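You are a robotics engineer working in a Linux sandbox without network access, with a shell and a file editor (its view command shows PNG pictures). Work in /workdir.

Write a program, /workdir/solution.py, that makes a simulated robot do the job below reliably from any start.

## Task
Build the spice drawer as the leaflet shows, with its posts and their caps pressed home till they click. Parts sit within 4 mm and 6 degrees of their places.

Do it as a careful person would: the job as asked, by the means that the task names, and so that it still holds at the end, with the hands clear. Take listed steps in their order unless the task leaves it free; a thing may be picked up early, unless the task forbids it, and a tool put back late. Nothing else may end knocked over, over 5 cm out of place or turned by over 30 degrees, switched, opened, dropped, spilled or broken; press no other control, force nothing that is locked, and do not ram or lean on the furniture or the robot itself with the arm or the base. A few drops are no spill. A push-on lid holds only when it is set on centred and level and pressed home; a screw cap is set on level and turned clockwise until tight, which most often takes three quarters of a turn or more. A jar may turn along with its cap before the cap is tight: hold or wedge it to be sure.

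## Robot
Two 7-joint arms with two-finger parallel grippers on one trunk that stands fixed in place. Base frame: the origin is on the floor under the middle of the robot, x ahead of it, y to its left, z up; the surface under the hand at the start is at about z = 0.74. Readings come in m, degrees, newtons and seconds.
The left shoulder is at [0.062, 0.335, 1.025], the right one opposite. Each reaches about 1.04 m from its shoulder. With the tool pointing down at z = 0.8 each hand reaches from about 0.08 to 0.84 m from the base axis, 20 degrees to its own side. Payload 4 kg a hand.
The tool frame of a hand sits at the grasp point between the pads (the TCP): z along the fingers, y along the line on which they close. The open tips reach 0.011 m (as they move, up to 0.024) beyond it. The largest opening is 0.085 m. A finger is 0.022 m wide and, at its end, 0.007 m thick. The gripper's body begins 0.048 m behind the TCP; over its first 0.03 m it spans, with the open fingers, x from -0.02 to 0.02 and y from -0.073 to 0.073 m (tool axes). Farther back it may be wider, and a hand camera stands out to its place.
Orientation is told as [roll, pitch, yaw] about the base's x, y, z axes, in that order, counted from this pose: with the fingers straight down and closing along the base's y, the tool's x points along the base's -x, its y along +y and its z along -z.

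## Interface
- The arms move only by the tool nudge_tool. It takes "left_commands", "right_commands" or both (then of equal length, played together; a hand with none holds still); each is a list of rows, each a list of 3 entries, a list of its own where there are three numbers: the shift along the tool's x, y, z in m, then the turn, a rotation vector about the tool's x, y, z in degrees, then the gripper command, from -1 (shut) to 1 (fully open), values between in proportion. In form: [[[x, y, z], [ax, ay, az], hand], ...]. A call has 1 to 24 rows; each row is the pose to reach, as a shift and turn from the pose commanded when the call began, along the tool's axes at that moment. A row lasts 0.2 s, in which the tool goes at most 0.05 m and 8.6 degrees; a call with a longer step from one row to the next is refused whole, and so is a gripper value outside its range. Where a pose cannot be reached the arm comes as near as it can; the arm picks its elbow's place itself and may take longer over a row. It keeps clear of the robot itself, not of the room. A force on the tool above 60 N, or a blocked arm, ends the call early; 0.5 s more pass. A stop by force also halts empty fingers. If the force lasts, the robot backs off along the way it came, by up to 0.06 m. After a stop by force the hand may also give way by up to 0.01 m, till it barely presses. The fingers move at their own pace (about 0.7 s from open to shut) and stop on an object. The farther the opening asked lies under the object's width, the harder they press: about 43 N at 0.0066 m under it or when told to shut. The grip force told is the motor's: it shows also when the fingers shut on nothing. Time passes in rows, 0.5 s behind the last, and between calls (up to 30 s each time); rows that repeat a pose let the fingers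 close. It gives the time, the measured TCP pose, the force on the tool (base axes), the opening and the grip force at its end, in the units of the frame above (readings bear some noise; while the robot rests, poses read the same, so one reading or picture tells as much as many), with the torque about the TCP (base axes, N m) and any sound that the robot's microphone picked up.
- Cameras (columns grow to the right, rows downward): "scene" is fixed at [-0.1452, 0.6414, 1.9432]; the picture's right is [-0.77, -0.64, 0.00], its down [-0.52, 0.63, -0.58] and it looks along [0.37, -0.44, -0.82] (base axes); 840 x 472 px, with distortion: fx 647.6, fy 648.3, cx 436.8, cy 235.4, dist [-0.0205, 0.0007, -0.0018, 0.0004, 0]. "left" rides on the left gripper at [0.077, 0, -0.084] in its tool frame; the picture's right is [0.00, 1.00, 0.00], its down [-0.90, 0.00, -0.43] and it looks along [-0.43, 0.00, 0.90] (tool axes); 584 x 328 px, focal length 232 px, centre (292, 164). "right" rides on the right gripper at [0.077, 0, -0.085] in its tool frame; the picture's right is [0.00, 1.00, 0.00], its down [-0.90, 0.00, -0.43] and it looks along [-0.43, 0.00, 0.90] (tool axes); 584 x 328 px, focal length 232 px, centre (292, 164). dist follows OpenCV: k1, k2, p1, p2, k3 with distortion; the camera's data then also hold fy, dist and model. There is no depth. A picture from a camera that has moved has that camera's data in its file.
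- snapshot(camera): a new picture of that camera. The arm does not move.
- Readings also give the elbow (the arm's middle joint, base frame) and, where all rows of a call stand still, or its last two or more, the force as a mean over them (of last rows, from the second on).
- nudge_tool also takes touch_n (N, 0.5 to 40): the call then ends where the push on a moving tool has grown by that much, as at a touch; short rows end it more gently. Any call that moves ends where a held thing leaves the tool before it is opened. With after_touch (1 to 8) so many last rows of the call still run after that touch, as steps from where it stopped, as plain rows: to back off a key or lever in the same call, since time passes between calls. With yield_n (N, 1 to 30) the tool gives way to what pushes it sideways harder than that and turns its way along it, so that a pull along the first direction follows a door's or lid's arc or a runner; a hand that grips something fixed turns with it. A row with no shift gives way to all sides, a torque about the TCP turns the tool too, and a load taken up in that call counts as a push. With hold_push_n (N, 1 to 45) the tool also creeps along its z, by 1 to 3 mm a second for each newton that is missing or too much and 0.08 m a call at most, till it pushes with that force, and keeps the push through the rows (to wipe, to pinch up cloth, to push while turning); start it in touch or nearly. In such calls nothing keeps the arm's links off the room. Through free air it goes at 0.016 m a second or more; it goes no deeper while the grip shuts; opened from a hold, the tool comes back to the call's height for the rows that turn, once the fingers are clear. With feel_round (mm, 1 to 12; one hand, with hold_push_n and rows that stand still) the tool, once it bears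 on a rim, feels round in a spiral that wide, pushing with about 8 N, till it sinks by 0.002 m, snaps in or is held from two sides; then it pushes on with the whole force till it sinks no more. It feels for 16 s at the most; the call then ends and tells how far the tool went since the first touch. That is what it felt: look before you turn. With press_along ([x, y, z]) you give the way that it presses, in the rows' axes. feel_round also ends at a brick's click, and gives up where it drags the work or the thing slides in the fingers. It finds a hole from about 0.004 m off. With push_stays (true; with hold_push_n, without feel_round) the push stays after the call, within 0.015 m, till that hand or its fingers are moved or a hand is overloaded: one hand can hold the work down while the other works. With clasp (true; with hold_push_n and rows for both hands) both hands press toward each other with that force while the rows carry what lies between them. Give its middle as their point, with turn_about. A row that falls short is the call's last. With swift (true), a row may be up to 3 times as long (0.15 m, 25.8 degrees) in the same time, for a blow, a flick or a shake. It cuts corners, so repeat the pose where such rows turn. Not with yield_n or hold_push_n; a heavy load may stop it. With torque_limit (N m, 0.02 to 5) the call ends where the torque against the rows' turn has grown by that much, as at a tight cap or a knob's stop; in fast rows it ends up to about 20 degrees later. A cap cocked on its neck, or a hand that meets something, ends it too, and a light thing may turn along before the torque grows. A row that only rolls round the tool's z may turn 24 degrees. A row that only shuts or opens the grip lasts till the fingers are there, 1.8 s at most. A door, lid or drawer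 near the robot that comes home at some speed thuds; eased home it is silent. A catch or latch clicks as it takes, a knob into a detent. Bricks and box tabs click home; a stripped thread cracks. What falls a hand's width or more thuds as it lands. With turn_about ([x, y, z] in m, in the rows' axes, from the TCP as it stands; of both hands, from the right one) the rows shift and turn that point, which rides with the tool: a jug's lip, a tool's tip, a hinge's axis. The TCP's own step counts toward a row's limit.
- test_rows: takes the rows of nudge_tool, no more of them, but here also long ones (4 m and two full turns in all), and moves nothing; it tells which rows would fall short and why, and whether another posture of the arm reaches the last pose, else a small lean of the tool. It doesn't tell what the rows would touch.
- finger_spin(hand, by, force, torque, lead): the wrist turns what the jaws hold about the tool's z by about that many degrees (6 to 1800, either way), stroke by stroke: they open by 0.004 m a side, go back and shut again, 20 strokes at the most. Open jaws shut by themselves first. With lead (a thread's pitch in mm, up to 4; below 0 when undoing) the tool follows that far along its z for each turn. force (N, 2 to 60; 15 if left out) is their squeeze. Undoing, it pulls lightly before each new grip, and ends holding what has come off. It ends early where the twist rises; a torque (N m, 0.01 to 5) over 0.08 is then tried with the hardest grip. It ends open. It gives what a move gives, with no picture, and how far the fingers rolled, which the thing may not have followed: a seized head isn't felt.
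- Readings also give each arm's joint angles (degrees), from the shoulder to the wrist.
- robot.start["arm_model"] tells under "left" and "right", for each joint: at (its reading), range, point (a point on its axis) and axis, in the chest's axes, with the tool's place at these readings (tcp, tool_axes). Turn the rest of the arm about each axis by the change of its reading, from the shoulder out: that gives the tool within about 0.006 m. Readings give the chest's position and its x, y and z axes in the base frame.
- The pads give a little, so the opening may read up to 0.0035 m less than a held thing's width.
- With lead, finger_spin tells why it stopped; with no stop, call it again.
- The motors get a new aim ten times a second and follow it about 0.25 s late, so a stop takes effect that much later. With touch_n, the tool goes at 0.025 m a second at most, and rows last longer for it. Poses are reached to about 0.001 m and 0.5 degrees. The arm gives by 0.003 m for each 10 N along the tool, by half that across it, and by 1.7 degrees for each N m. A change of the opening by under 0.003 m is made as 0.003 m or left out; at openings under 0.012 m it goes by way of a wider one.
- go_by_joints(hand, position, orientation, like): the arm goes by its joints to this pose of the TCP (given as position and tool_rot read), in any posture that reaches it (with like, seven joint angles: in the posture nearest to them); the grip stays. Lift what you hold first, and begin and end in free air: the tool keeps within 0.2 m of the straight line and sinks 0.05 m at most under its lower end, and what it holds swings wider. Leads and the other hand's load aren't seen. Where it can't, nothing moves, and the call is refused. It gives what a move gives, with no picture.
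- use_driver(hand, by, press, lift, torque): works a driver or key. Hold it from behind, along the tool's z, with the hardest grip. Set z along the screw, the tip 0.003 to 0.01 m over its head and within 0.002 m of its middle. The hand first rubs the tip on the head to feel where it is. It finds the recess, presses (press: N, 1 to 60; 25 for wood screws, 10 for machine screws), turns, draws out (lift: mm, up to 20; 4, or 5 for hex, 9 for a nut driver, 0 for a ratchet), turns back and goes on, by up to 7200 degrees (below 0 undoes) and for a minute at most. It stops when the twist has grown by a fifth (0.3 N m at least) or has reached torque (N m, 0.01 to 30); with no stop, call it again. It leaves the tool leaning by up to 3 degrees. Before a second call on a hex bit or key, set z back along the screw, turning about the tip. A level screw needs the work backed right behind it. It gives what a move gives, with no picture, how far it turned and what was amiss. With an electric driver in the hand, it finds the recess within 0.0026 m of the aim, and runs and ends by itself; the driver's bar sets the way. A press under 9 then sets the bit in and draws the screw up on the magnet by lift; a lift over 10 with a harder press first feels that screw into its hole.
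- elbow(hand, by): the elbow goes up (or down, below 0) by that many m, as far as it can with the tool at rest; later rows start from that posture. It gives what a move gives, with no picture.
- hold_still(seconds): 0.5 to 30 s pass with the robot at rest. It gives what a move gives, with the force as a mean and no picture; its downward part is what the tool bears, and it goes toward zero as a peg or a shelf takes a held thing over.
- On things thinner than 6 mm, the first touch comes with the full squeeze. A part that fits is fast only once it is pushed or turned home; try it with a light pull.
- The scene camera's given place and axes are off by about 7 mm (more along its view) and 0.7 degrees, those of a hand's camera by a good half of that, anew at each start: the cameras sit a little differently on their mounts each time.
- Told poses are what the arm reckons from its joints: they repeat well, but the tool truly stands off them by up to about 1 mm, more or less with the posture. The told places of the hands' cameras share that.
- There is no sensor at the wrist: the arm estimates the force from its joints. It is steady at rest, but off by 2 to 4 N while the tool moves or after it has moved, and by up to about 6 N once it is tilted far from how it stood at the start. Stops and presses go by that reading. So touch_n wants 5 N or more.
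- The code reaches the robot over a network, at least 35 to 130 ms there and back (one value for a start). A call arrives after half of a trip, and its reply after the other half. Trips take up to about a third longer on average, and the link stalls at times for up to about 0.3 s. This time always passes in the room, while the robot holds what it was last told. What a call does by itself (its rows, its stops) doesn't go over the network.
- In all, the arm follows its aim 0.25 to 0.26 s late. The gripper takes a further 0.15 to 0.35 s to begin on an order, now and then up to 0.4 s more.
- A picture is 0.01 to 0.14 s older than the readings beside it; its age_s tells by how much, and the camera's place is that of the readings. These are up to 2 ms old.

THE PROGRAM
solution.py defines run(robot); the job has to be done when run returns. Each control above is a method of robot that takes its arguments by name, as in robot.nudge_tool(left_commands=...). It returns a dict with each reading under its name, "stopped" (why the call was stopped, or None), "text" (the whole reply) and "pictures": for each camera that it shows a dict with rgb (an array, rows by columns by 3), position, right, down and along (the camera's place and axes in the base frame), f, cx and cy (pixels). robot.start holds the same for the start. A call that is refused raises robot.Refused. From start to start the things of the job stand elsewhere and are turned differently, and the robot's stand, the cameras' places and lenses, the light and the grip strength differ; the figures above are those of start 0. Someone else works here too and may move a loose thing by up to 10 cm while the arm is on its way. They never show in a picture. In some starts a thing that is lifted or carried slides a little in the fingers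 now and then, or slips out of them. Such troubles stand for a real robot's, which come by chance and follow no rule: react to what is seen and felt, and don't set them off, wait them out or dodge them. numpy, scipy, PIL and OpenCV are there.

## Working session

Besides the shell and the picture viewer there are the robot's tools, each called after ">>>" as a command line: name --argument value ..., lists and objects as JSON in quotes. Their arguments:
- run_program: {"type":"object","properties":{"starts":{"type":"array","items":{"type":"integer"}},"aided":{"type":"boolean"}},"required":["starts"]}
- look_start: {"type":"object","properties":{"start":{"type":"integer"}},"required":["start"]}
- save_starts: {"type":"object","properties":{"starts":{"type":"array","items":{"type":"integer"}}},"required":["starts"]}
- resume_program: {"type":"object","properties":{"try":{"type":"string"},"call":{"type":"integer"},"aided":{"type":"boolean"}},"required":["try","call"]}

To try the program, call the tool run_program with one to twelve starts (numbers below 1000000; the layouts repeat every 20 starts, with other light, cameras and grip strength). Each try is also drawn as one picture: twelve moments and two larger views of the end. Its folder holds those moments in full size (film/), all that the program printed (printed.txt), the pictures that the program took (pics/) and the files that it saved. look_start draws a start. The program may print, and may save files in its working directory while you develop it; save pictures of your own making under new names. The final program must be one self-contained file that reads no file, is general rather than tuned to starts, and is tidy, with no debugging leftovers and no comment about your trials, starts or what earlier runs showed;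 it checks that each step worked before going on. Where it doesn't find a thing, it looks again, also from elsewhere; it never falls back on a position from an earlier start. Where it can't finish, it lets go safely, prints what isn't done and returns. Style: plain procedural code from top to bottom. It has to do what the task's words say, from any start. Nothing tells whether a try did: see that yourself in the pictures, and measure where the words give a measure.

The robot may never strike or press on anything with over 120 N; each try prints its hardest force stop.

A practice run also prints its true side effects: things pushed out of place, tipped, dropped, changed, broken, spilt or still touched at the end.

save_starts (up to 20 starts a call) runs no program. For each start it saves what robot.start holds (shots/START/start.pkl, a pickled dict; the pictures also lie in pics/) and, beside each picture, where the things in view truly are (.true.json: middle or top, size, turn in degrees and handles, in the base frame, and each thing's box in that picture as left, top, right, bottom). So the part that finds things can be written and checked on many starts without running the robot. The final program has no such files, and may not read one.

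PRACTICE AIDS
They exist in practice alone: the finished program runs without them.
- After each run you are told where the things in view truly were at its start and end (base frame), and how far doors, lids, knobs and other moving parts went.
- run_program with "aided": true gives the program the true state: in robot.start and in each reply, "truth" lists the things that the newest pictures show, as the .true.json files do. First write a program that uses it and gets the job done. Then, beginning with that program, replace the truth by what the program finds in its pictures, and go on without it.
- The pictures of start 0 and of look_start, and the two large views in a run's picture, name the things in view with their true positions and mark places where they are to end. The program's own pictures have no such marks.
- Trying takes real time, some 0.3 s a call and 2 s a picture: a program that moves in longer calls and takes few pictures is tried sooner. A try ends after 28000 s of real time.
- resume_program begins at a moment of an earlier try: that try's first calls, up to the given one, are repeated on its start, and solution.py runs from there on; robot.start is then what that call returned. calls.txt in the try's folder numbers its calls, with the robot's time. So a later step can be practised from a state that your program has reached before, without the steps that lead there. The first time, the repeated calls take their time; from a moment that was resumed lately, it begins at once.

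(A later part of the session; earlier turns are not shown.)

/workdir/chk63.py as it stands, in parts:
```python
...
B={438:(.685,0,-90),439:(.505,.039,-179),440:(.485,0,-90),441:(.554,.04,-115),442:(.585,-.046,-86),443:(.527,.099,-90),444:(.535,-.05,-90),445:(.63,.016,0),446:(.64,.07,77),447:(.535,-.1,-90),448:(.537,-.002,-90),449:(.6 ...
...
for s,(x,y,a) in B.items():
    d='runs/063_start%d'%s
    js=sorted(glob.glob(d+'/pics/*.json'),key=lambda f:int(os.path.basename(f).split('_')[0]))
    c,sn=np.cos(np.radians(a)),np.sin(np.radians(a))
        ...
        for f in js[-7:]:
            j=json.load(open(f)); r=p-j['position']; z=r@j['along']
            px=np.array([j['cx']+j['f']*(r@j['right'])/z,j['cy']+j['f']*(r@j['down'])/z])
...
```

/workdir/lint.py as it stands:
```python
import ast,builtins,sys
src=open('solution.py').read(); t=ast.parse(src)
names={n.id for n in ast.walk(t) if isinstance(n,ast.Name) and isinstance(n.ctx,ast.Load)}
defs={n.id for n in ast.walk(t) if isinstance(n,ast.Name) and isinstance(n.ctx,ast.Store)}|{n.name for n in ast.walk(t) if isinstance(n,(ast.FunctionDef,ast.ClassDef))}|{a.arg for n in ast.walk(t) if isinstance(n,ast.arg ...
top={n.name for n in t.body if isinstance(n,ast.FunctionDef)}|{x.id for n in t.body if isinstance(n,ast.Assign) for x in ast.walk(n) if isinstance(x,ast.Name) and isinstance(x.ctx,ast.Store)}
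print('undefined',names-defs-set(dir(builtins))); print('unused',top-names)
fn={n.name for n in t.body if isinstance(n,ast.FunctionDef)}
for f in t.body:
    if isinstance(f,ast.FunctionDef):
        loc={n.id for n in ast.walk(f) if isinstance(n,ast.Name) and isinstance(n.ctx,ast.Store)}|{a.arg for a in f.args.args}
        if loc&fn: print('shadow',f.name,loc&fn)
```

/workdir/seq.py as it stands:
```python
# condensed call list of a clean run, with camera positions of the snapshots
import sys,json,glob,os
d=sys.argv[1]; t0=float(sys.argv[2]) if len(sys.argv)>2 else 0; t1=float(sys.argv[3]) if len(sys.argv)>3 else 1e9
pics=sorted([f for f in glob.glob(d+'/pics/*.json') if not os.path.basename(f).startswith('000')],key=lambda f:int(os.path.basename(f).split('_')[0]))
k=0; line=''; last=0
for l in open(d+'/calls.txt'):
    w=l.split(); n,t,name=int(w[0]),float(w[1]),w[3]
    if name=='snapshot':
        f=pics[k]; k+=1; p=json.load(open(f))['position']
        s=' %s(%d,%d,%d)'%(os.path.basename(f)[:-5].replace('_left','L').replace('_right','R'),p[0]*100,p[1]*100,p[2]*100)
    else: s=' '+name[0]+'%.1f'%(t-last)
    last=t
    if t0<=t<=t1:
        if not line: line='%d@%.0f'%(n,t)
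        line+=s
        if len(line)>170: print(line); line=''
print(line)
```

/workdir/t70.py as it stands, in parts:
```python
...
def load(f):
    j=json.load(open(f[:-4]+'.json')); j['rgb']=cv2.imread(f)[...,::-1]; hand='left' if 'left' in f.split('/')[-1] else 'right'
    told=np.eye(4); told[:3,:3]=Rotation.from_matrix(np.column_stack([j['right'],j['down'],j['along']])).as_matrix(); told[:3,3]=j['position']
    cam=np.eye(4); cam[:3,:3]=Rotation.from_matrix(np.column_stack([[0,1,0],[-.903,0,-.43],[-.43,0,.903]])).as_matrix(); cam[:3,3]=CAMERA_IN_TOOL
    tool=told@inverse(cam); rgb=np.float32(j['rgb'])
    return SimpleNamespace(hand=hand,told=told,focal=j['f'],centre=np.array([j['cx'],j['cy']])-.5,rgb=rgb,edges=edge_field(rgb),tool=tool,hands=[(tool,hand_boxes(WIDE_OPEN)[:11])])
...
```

View /workdir/caps63.png

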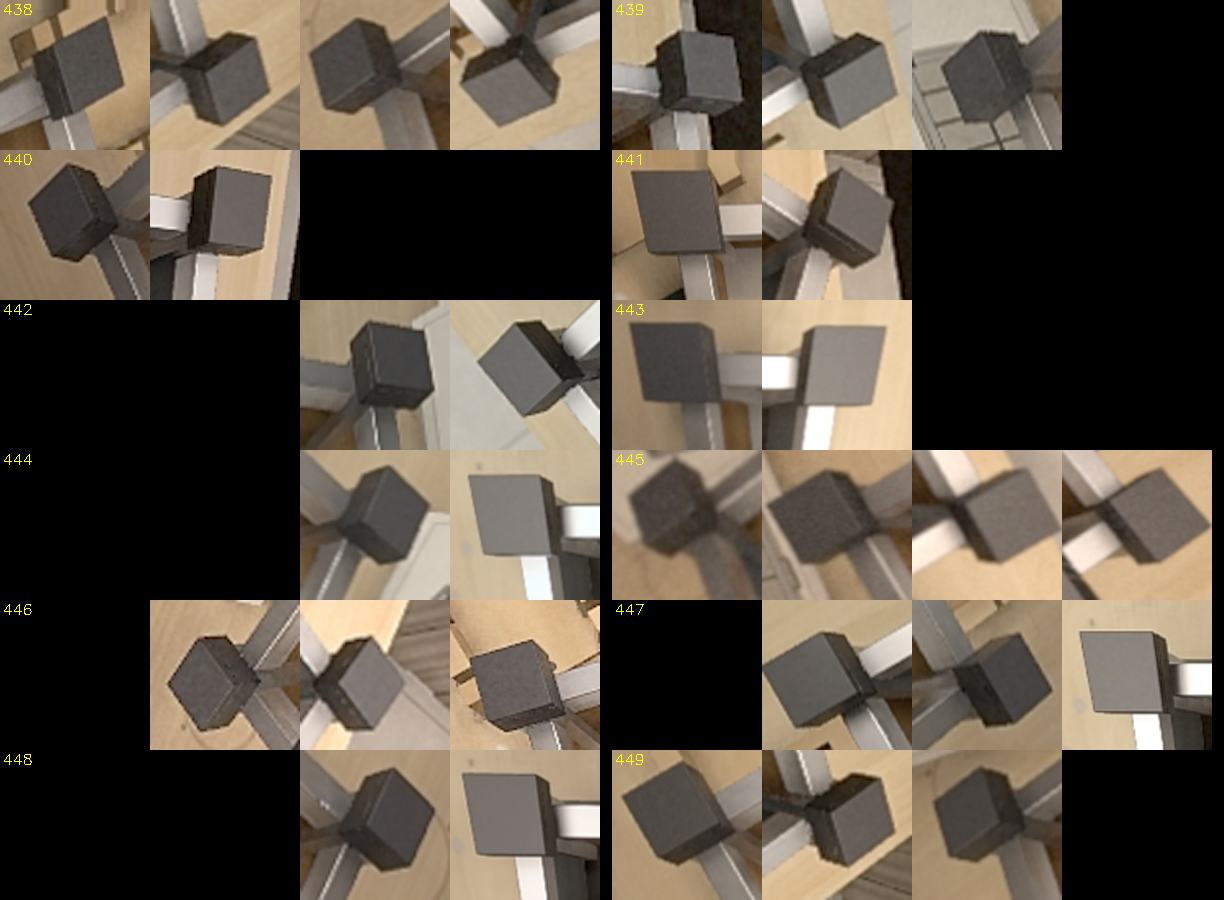

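View /workdir/ev_a.png

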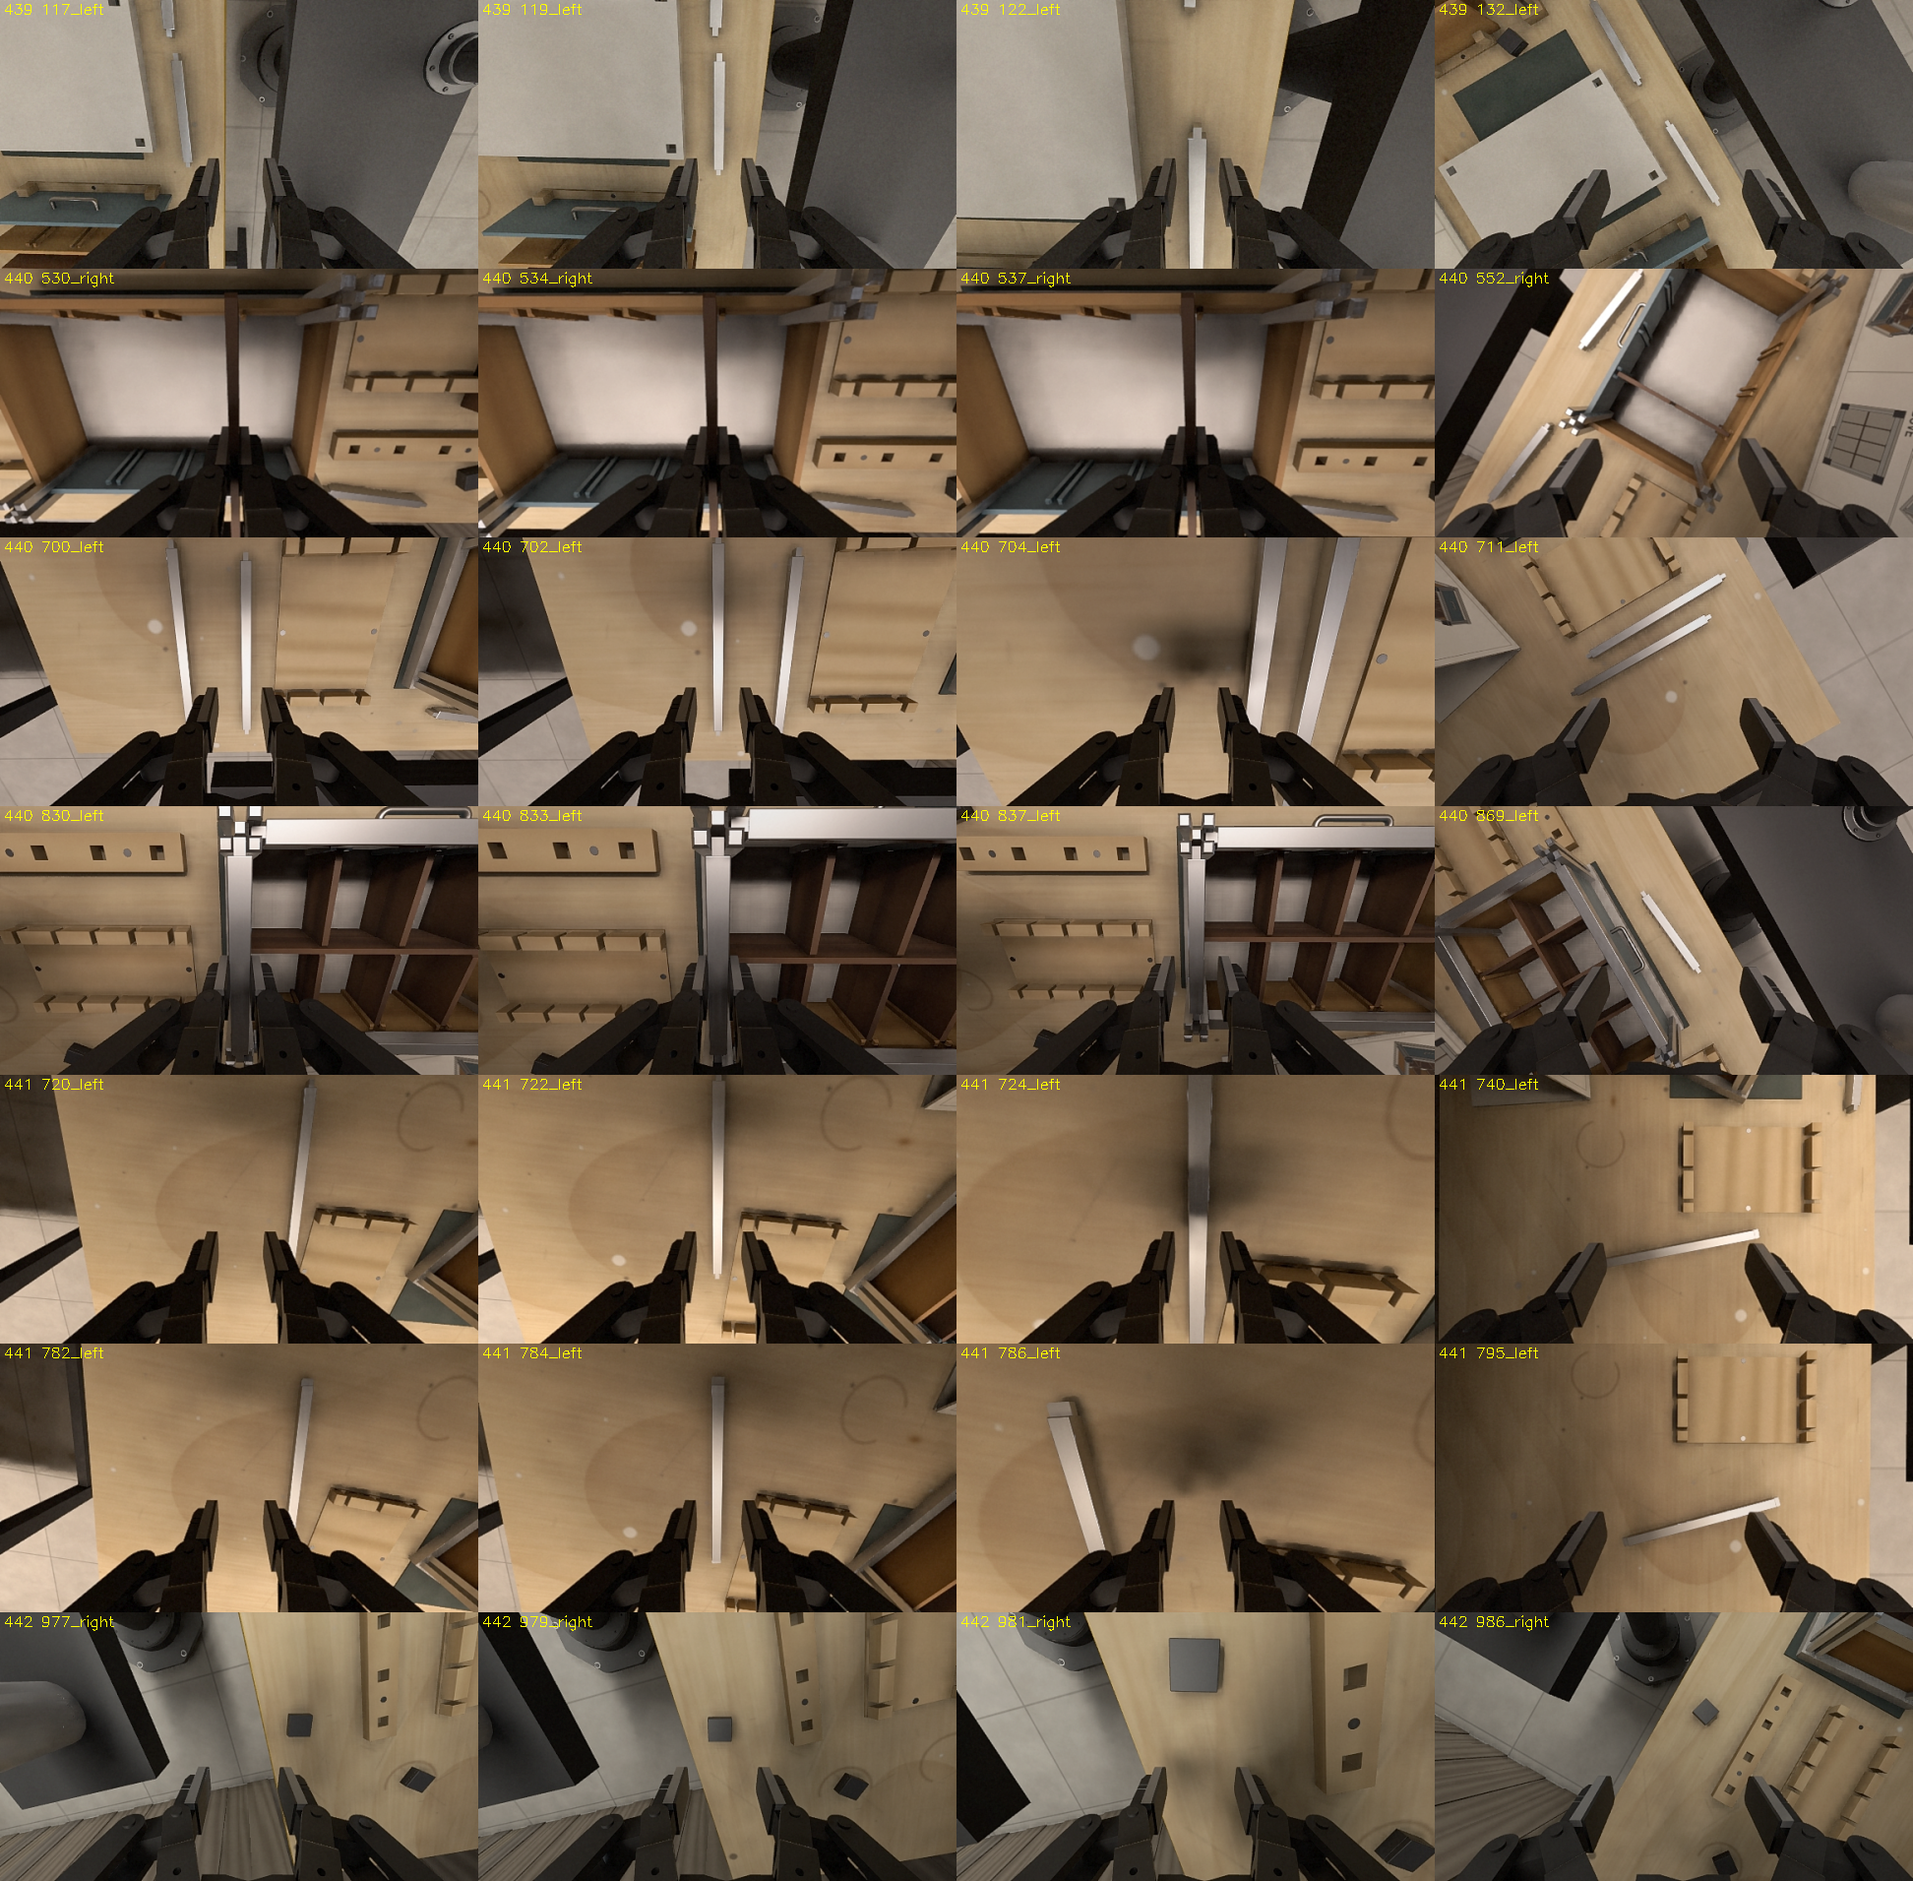

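View /workdir/ev_b.png

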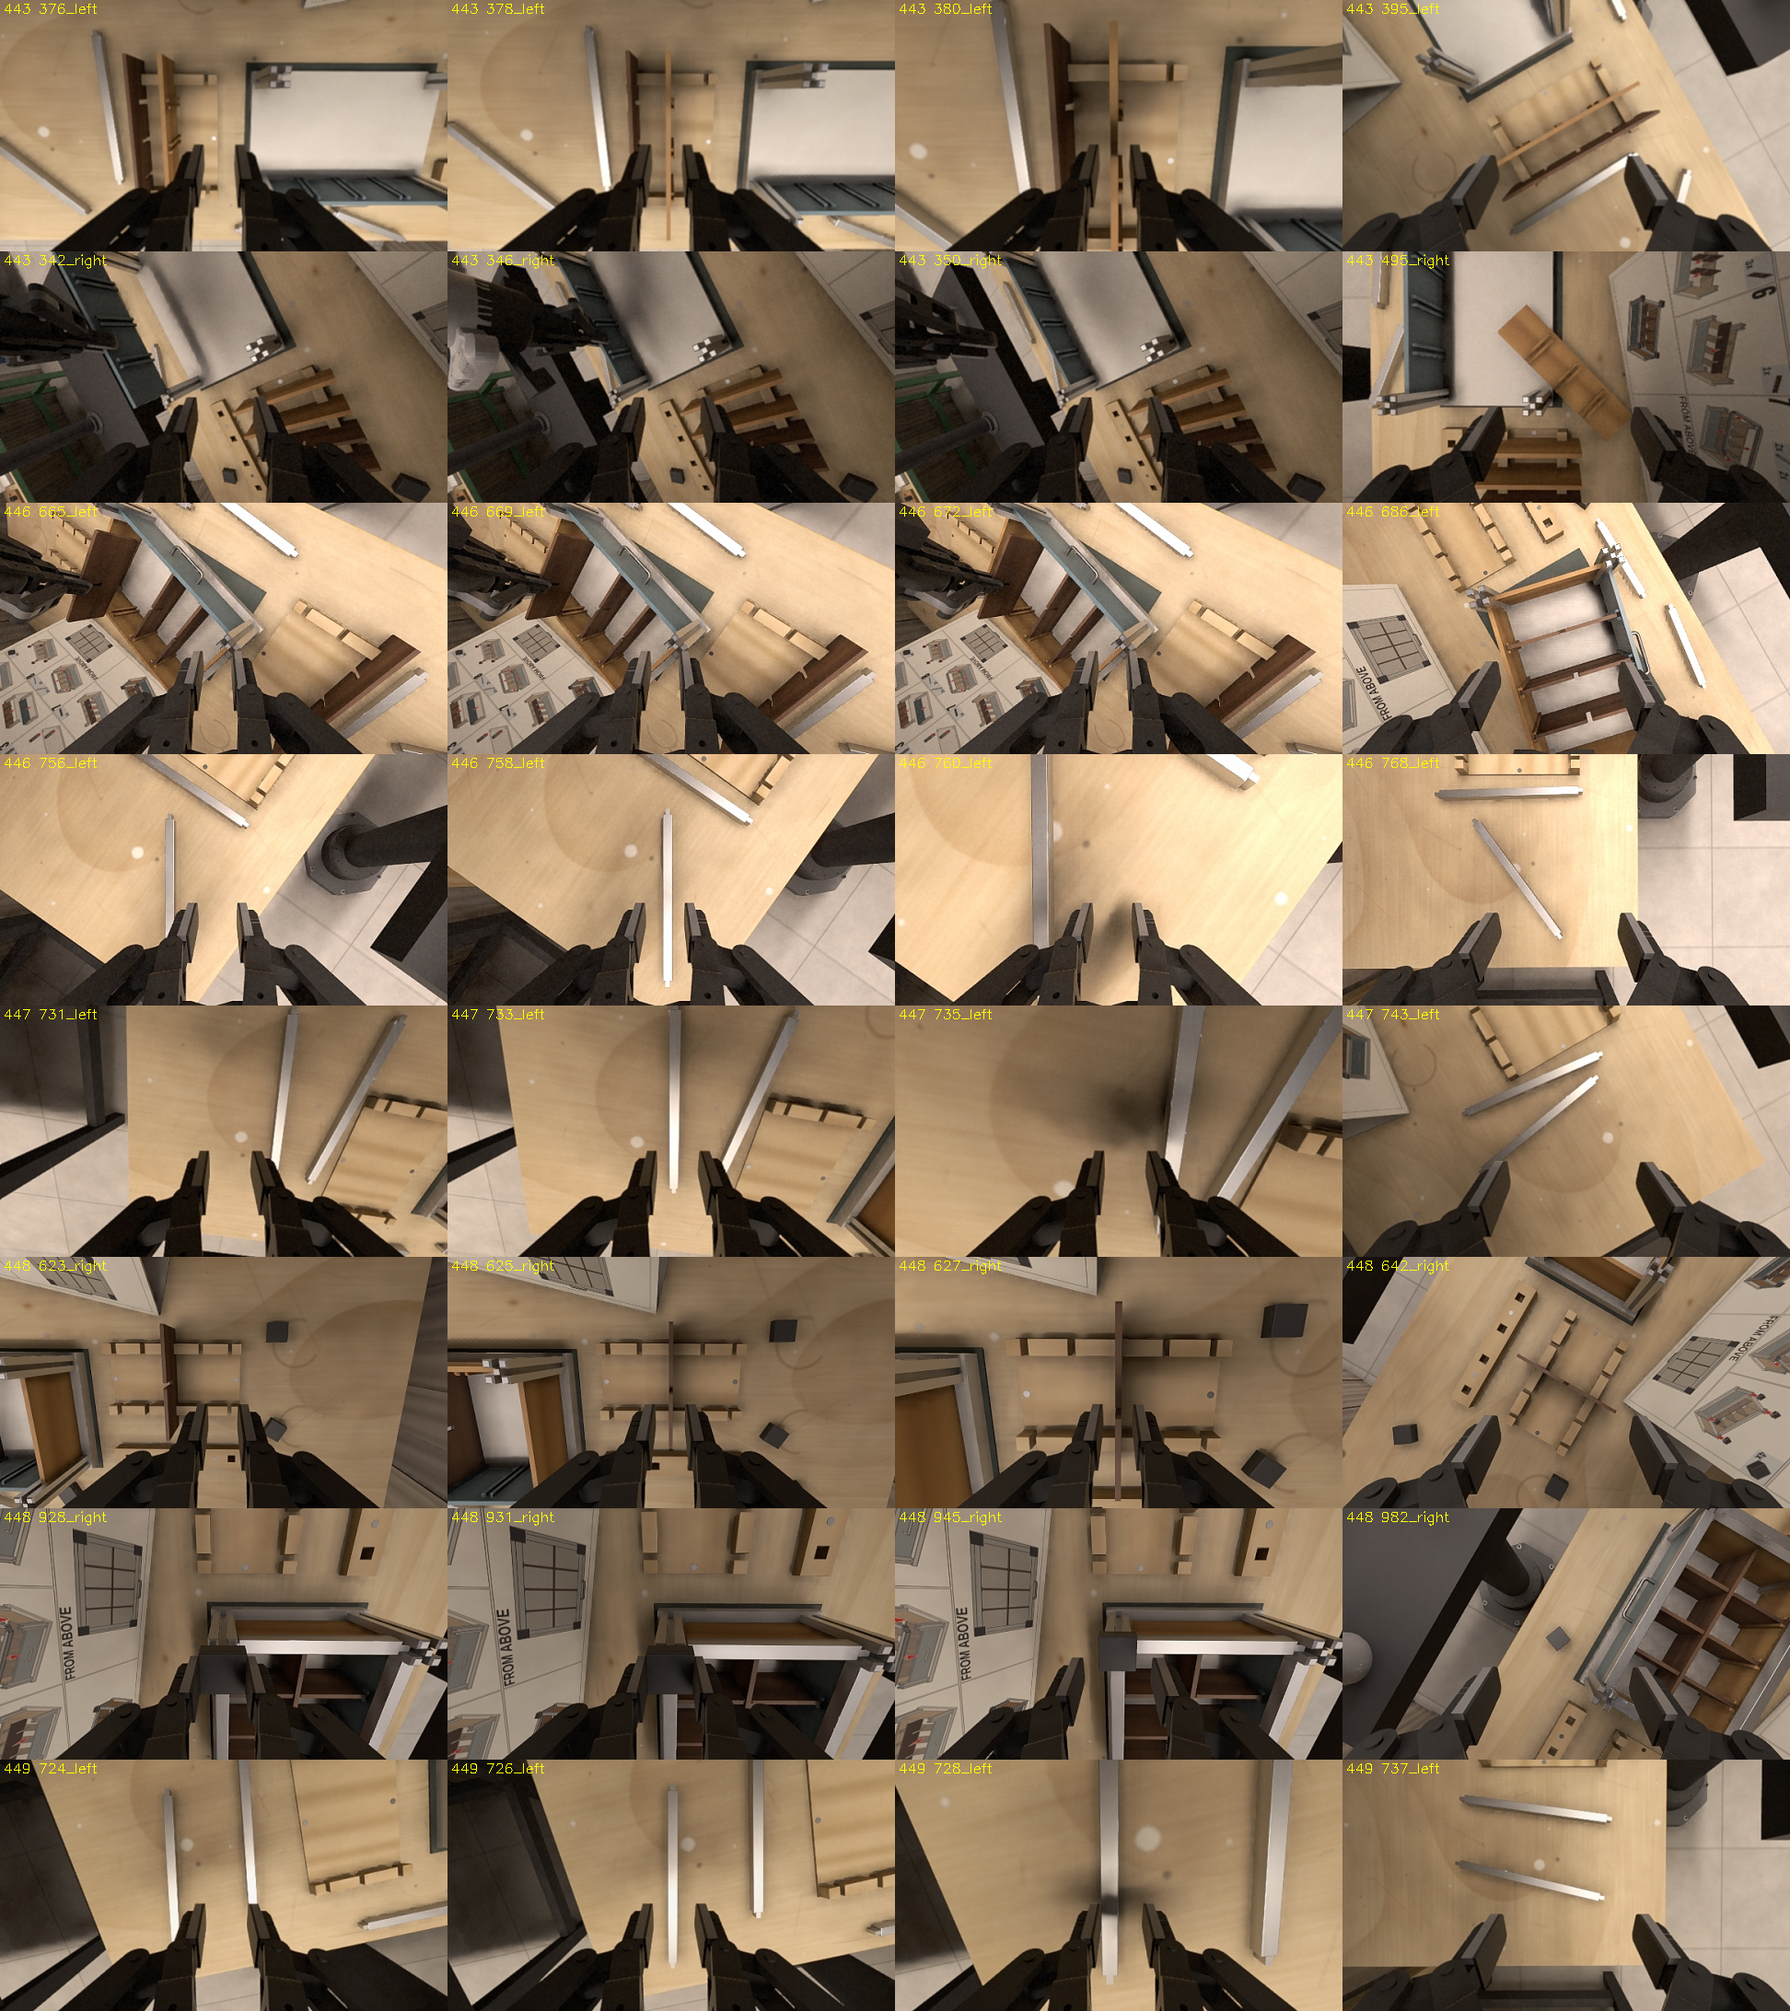

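```bash
cd /workdir && python3 - <<'E'
import glob,json,os,cv2,numpy as np
exec(open('chk63.py').read().split('rows=[]')[0])
tiles=[]
for s,(x,y,a) in B.items():
    d='runs/063_start%d'%s
    js=sorted(glob.glob(d+'/pics/*.json'),key=lambda f:int(os.path.basename(f).split('_')[0]))
    c,sn=np.cos(np.radians(a)),np.sin(np.radians(a))
    for u,v in ((1,1),(1,-1),(-1,1),(-1,-1)):
        p=np.array([x+c*u*.136-sn*v*.086,y+sn*u*.136+c*v*.086,.845]); c_=[]; seen=False
        for k,f in enumerate(js[-45:]):
            j=json.load(open(f)); r=p-j['position']; z=r@j['along']
            px=np.array([j['cx']+j['f']*(r@j['right'])/z,j['cy']+j['f']*(r@j['down'])/z])
            if k>=38 and z>0 and 8<px[0]<576 and 4<px[1]<(300 if 215<px[0]<370 else 205): seen=True
            if k<38 and 0<z<.4 and 20<px[0]<564 and 20<px[1]<200: c_.append((f,px,z))
        if seen: continue
        f,px,z=c_[-1]; im=cv2.imread(f[:-4]+'png'); h=int(232*.04/z)
        t=cv2.resize(cv2.getRectSubPix(im,(2*h,2*h),tuple(px)),(220,220),interpolation=cv2.INTER_CUBIC)
        t=(255*(t/255.)**.6).astype(np.uint8); cv2.putText(t,'%d %s'%(s,os.path.basename(f)[:-5]),(2,14),0,.5,(0,255,255),1); tiles.append(t)
print(len(tiles)); tiles+=[tiles[0]*0]*(-len(tiles)%6)
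cv2.imwrite('caps63b.png',np.vstack([np.hstack(tiles[i:i+6]) for i in range(0,len(tiles),6)]))
E
python3 seq.py runs/063_start440 1235 1360; echo; python3 seq.py runs/063_start448 1400 1530; echo;  python3 seq.py runs/063_start443 570 860; grep -n "def drag" -A32 solution.py
```

```text
16
782@1236 g1.9 g2.2 g6.7 g2.6 g2.8 g2.0 n1.2 g2.0 g3.2 g3.3 850R(24,4,102) g1.6 852R(32,3,100) n5.0 854R(32,3,89) n0.9 n1.4 n1.3 n1.4 n2.0 n1.1 n0.8 g2.8 g2.8 g2.2 n1.4 g1.4
809@1291 g2.3 g2.3 869L(32,1,105) g2.5 871L(32,-9,103) g1.8 873L(41,-4,104) g2.3 875L(41,6,104) g2.2 877L(32,12,104) g2.4 880L(22,7,104) g2.6 882L(22,-3,103) n22.5 g2.4 g3.0
827@1335 886L(24,-1,102) g1.5 888L(32,0,100) n5.0 890L(32,0,89) n0.9 n1.4 n1.1 n1.4 n2.1 g2.4 g2.4 g1.6 g2.1 g2.0

891@1401 g3.7 g2.7 g2.6 g2.9 g3.0 g2.7 n1.2 g3.7 g3.5 g3.9 g2.7 962L(39,0,100) g1.6 964L(43,-6,98) n5.8 966L(43,-6,88) n1.0 n1.3 n1.2 n1.9 n1.5 n1.0 n1.3 g2.6 g3.6 g3.5 g3.9
918@1462 n1.4 g1.5 g2.1 g2.3 982R(37,-9,106) g2.7 984R(37,-20,104) g2.2 986R(46,-14,104) g2.0 988R(46,-4,104) g1.7 990R(37,1,104) g2.6 992R(27,-3,104) g4.3 994R(27,-14,104)
935@1502 g18.2 g1.8 n1.2 g3.6 g3.1 g3.3 g2.6 1003L(38,-20,101) g2.2 1005L(41,-12,99) n5.2 1007L(41,-12,89) n0.8 n1.4 n1.3

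334@571 g1.5 378L(59,37,103) n4.4 380L(59,37,94) n1.0 n2.4 n1.2 n1.3 n1.6 n1.2 n0.7 g3.2 g3.0 g2.5 n1.6 g2.5 g2.1 395L(51,37,105) g1.9 397L(51,26,103) g1.7 399L(60,32,103)
356@605 g1.6 401L(60,43,104) g2.2 403L(51,48,104) g2.2 405L(41,43,104) g3.3 407L(41,32,103) n12.3 g3.4 g2.9 g2.2 413L(60,29,105) g1.5 415L(60,37,103) n4.1 417L(60,37,94) n1.0
374@643 n2.4 n1.1 n1.2 n2.0 g1.6 n1.4 g2.7 g2.7 g2.6 n1.6 g2.6 g2.1 431L(53,32,105) g1.9 434L(53,21,103) g1.7 436L(63,26,103) g1.5 438L(63,37,104) g2.2 440L(53,43,104) g2.3
396@675 442L(44,37,104) g3.7 444L(44,27,103) n24.6 g3.5 g2.5 g1.8 450L(61,24,104) g3.2 452L(61,36,101) n5.6 n1.0 455L(61,37,88) n1.1 n1.8 n1.2 n1.3 n4.2 n2.0 g2.2 g2.6 n1.1
418@741 g2.2 g2.1 g2.5 n1.6 g2.4 g2.5 g1.8 473L(54,9,105) g1.8 475L(54,-1,103) g1.7 477L(64,3,104) g1.8 479L(64,14,104) g2.4 481L(54,20,104) g2.0 483L(45,14,104) g3.5 g3.5
438@771 486L(45,3,104) g16.1 g2.1 g1.7 n1.6 g2.7 g2.5 g1.8 495R(65,0,106) g2.3 497R(65,-10,104) g3.6 499R(75,-5,104) g3.2 501R(73,3,104) g2.0 503R(65,10,104) g3.1 505R(56,5,104)
457@817 g2.7 507R(56,-5,104) n15.0 g4.2 g3.6 g2.8 g1.9 514R(50,3,101) g2.7 516R(56,9,98) n4.6 518R(57,9,89) n1.1 n2.2 n1.1 n1.9 n2.0
1970:def drag(part):
1971-    """Draw a part that cannot be gripped into the open. It has to be found again afterwards."""
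1972-    if plan := next(filter(None, (plan_drag(part, sag * MM) for sag in (14, 9, 4))), None):
1973-        hand = plan.hand
1974-        use_hand(hand)
1975-        set_fingers(hand, SHUT)
1976-        above = raised(plan.source, max(world.ceiling + 0.04 - plan.source[2, 3], 0.04))
1977-        travel(hand, above)
1978-        world.missed.append(middle_of(part) + plan.shift)
1979-        if move(hand, raised(plan.source, 0.02), 0.005, touch=9):
1980-            move(hand, raised(plan.source, -0.012), 0.002, touch=6)
1981-            follow(hand, [world.aim[hand]] * 15, hold_push_n=8)
1982-            follow(hand, line_to(world.aim[hand], shifted(world.aim[hand], plan.shift), 0.004), hold_push_n=8)
1983-            part.place = shifted(part.place, plan.shift)
1984-        rise(hand, above[2, 3])
1985-    lose(part)
1986-    raise Trouble(f"the {part.kind} cannot be gripped where it lies", middle_of(part))
1987-
1988-
1989-def park(part):
1990-    """Set a part down on a free spot of the table; if it cannot be gripped, work it free."""
1991-    plan = plan_parking(part)
1992-    if not plan and world.held:
1993-        raise Trouble(f"the {part.kind} cannot be put aside")
1994-    if not plan and not (plan := plan_clearing(part)):
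1995-        drag(part)
1996-    part = plan.part
1997-    if not world.held:
1998-        pick(plan)
1999-    hand, seat = plan.hand, plan.place @ plan.turn @ plan.grasp.tool
2000-    use_hand(hand)
2001-    travel(hand, aloft(seat, plan.grasp))
2002-    arrived = move(hand, raised(seat, 8 * MM), 0.005, touch=9)
```

View /workdir/caps63b.png

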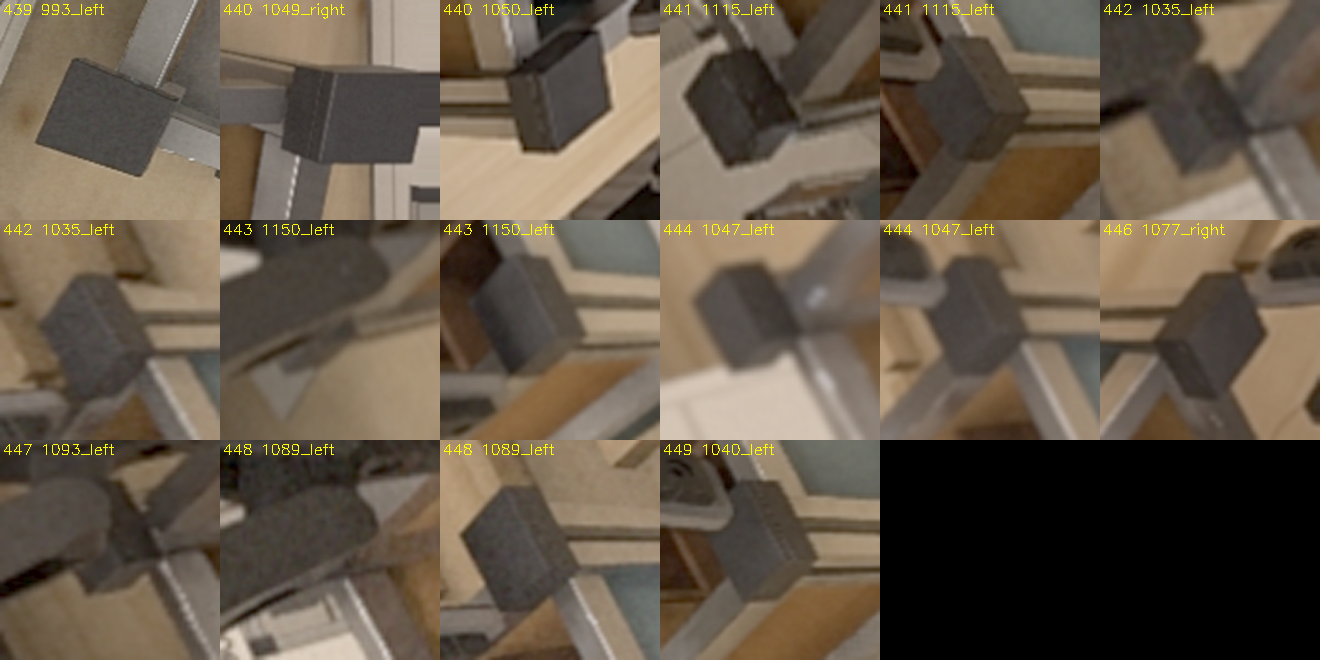

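```bash
cd /workdir && python3 - <<'E'
import glob,json,os,cv2,numpy as np
rows=[]
for s,p in ((443,(.613,.234,.845)),(448,(.623,-.138,.845))):
    d='runs/063_start%d'%s; p=np.array(p); t_=[]
    for f in sorted(glob.glob(d+'/pics/*.json'),key=lambda f:int(os.path.basename(f).split('_')[0]))[-7:]:
        j=json.load(open(f)); r=p-j['position']; z=r@j['along']
        px=(j['cx']+j['f']*(r@j['right'])/z,j['cy']+j['f']*(r@j['down'])/z)
        t=cv2.resize(cv2.getRectSubPix(cv2.imread(f[:-4]+'png'),(90,90),px),(220,220),interpolation=cv2.INTER_CUBIC)
        t=(255*(t/255.)**.55).astype(np.uint8); cv2.circle(t,(110,110),3,(0,0,255),-1); cv2.putText(t,'%d %s'%(s,os.path.basename(f)[:-5]),(2,14),0,.5,(0,255,255),1); t_.append(t)
    rows.append(np.hstack(t_))
cv2.imwrite('caps63c.png',np.vstack(rows))
E
cmp solution.py runs/063_start449/solution.py && echo "solution.py is the file that ran"; python3 lint.py; grep -nE "open\(|pickle|truth|debug|checkpoint|imwrite|imread|print\(|sleep" solution.py; grep -n "#" solution.py | grep -v -- "-----"
```

```text
solution.py is the file that ran
undefined set()
unused {'_', 'run'}
2277:        print(f"Not done, because {reason}. Still to be set in: {', '.join(missing) or 'nothing'}.")
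2279:        print("The spice drawer is built.")
21:world = SimpleNamespace(last_view={})  # all that is known about the robot and the table; filled by run
98:FACES = [pose(turn=turn) for turn in (  # each brings another face of a part to the top
103:# A shape is a set of boxes (low corner, high corner) and points along its edges. A part's
104:# frame has x along its length and z up, with the origin in the middle of its seat.
361:            if gap_between(on_line, measured(hand))[0] < 2 * MM:  # else the hand has given way
659:COLOURS = {  # against the white of the bottom: log of brightness, log of red over blue
1037:    if kind == "post":  # its bare metal mirrors whatever is near
1105:SAFE_Z = 0.87  # above the finished drawer
1116:STEPS = [  # the leaflet's steps, with the places in the bottom's frame; the front is at -y
1480:    if part.kind == "cap" and abs(rest[2, 2]) < 0.5:  # set down aslant, it topples from its edge onto its rim
1671:GUIDES = {  # how far above its seat a part meets each thing that guides it, in mm
1674:NUDGES = [  # along and across the part in mm, and about the vertical in mm at its ends
```

View /workdir/caps63c.png

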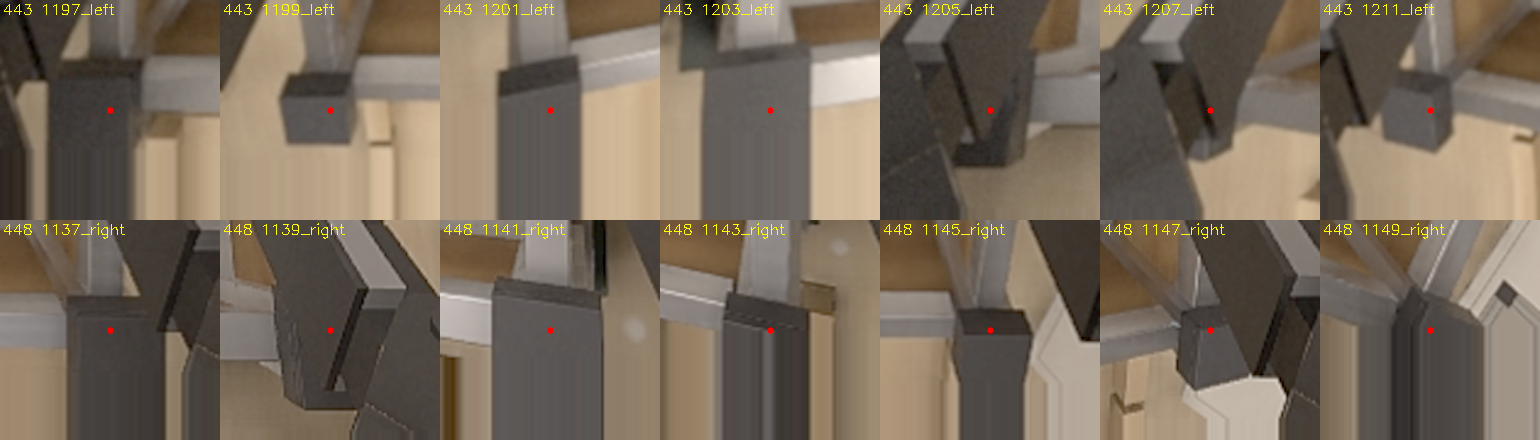

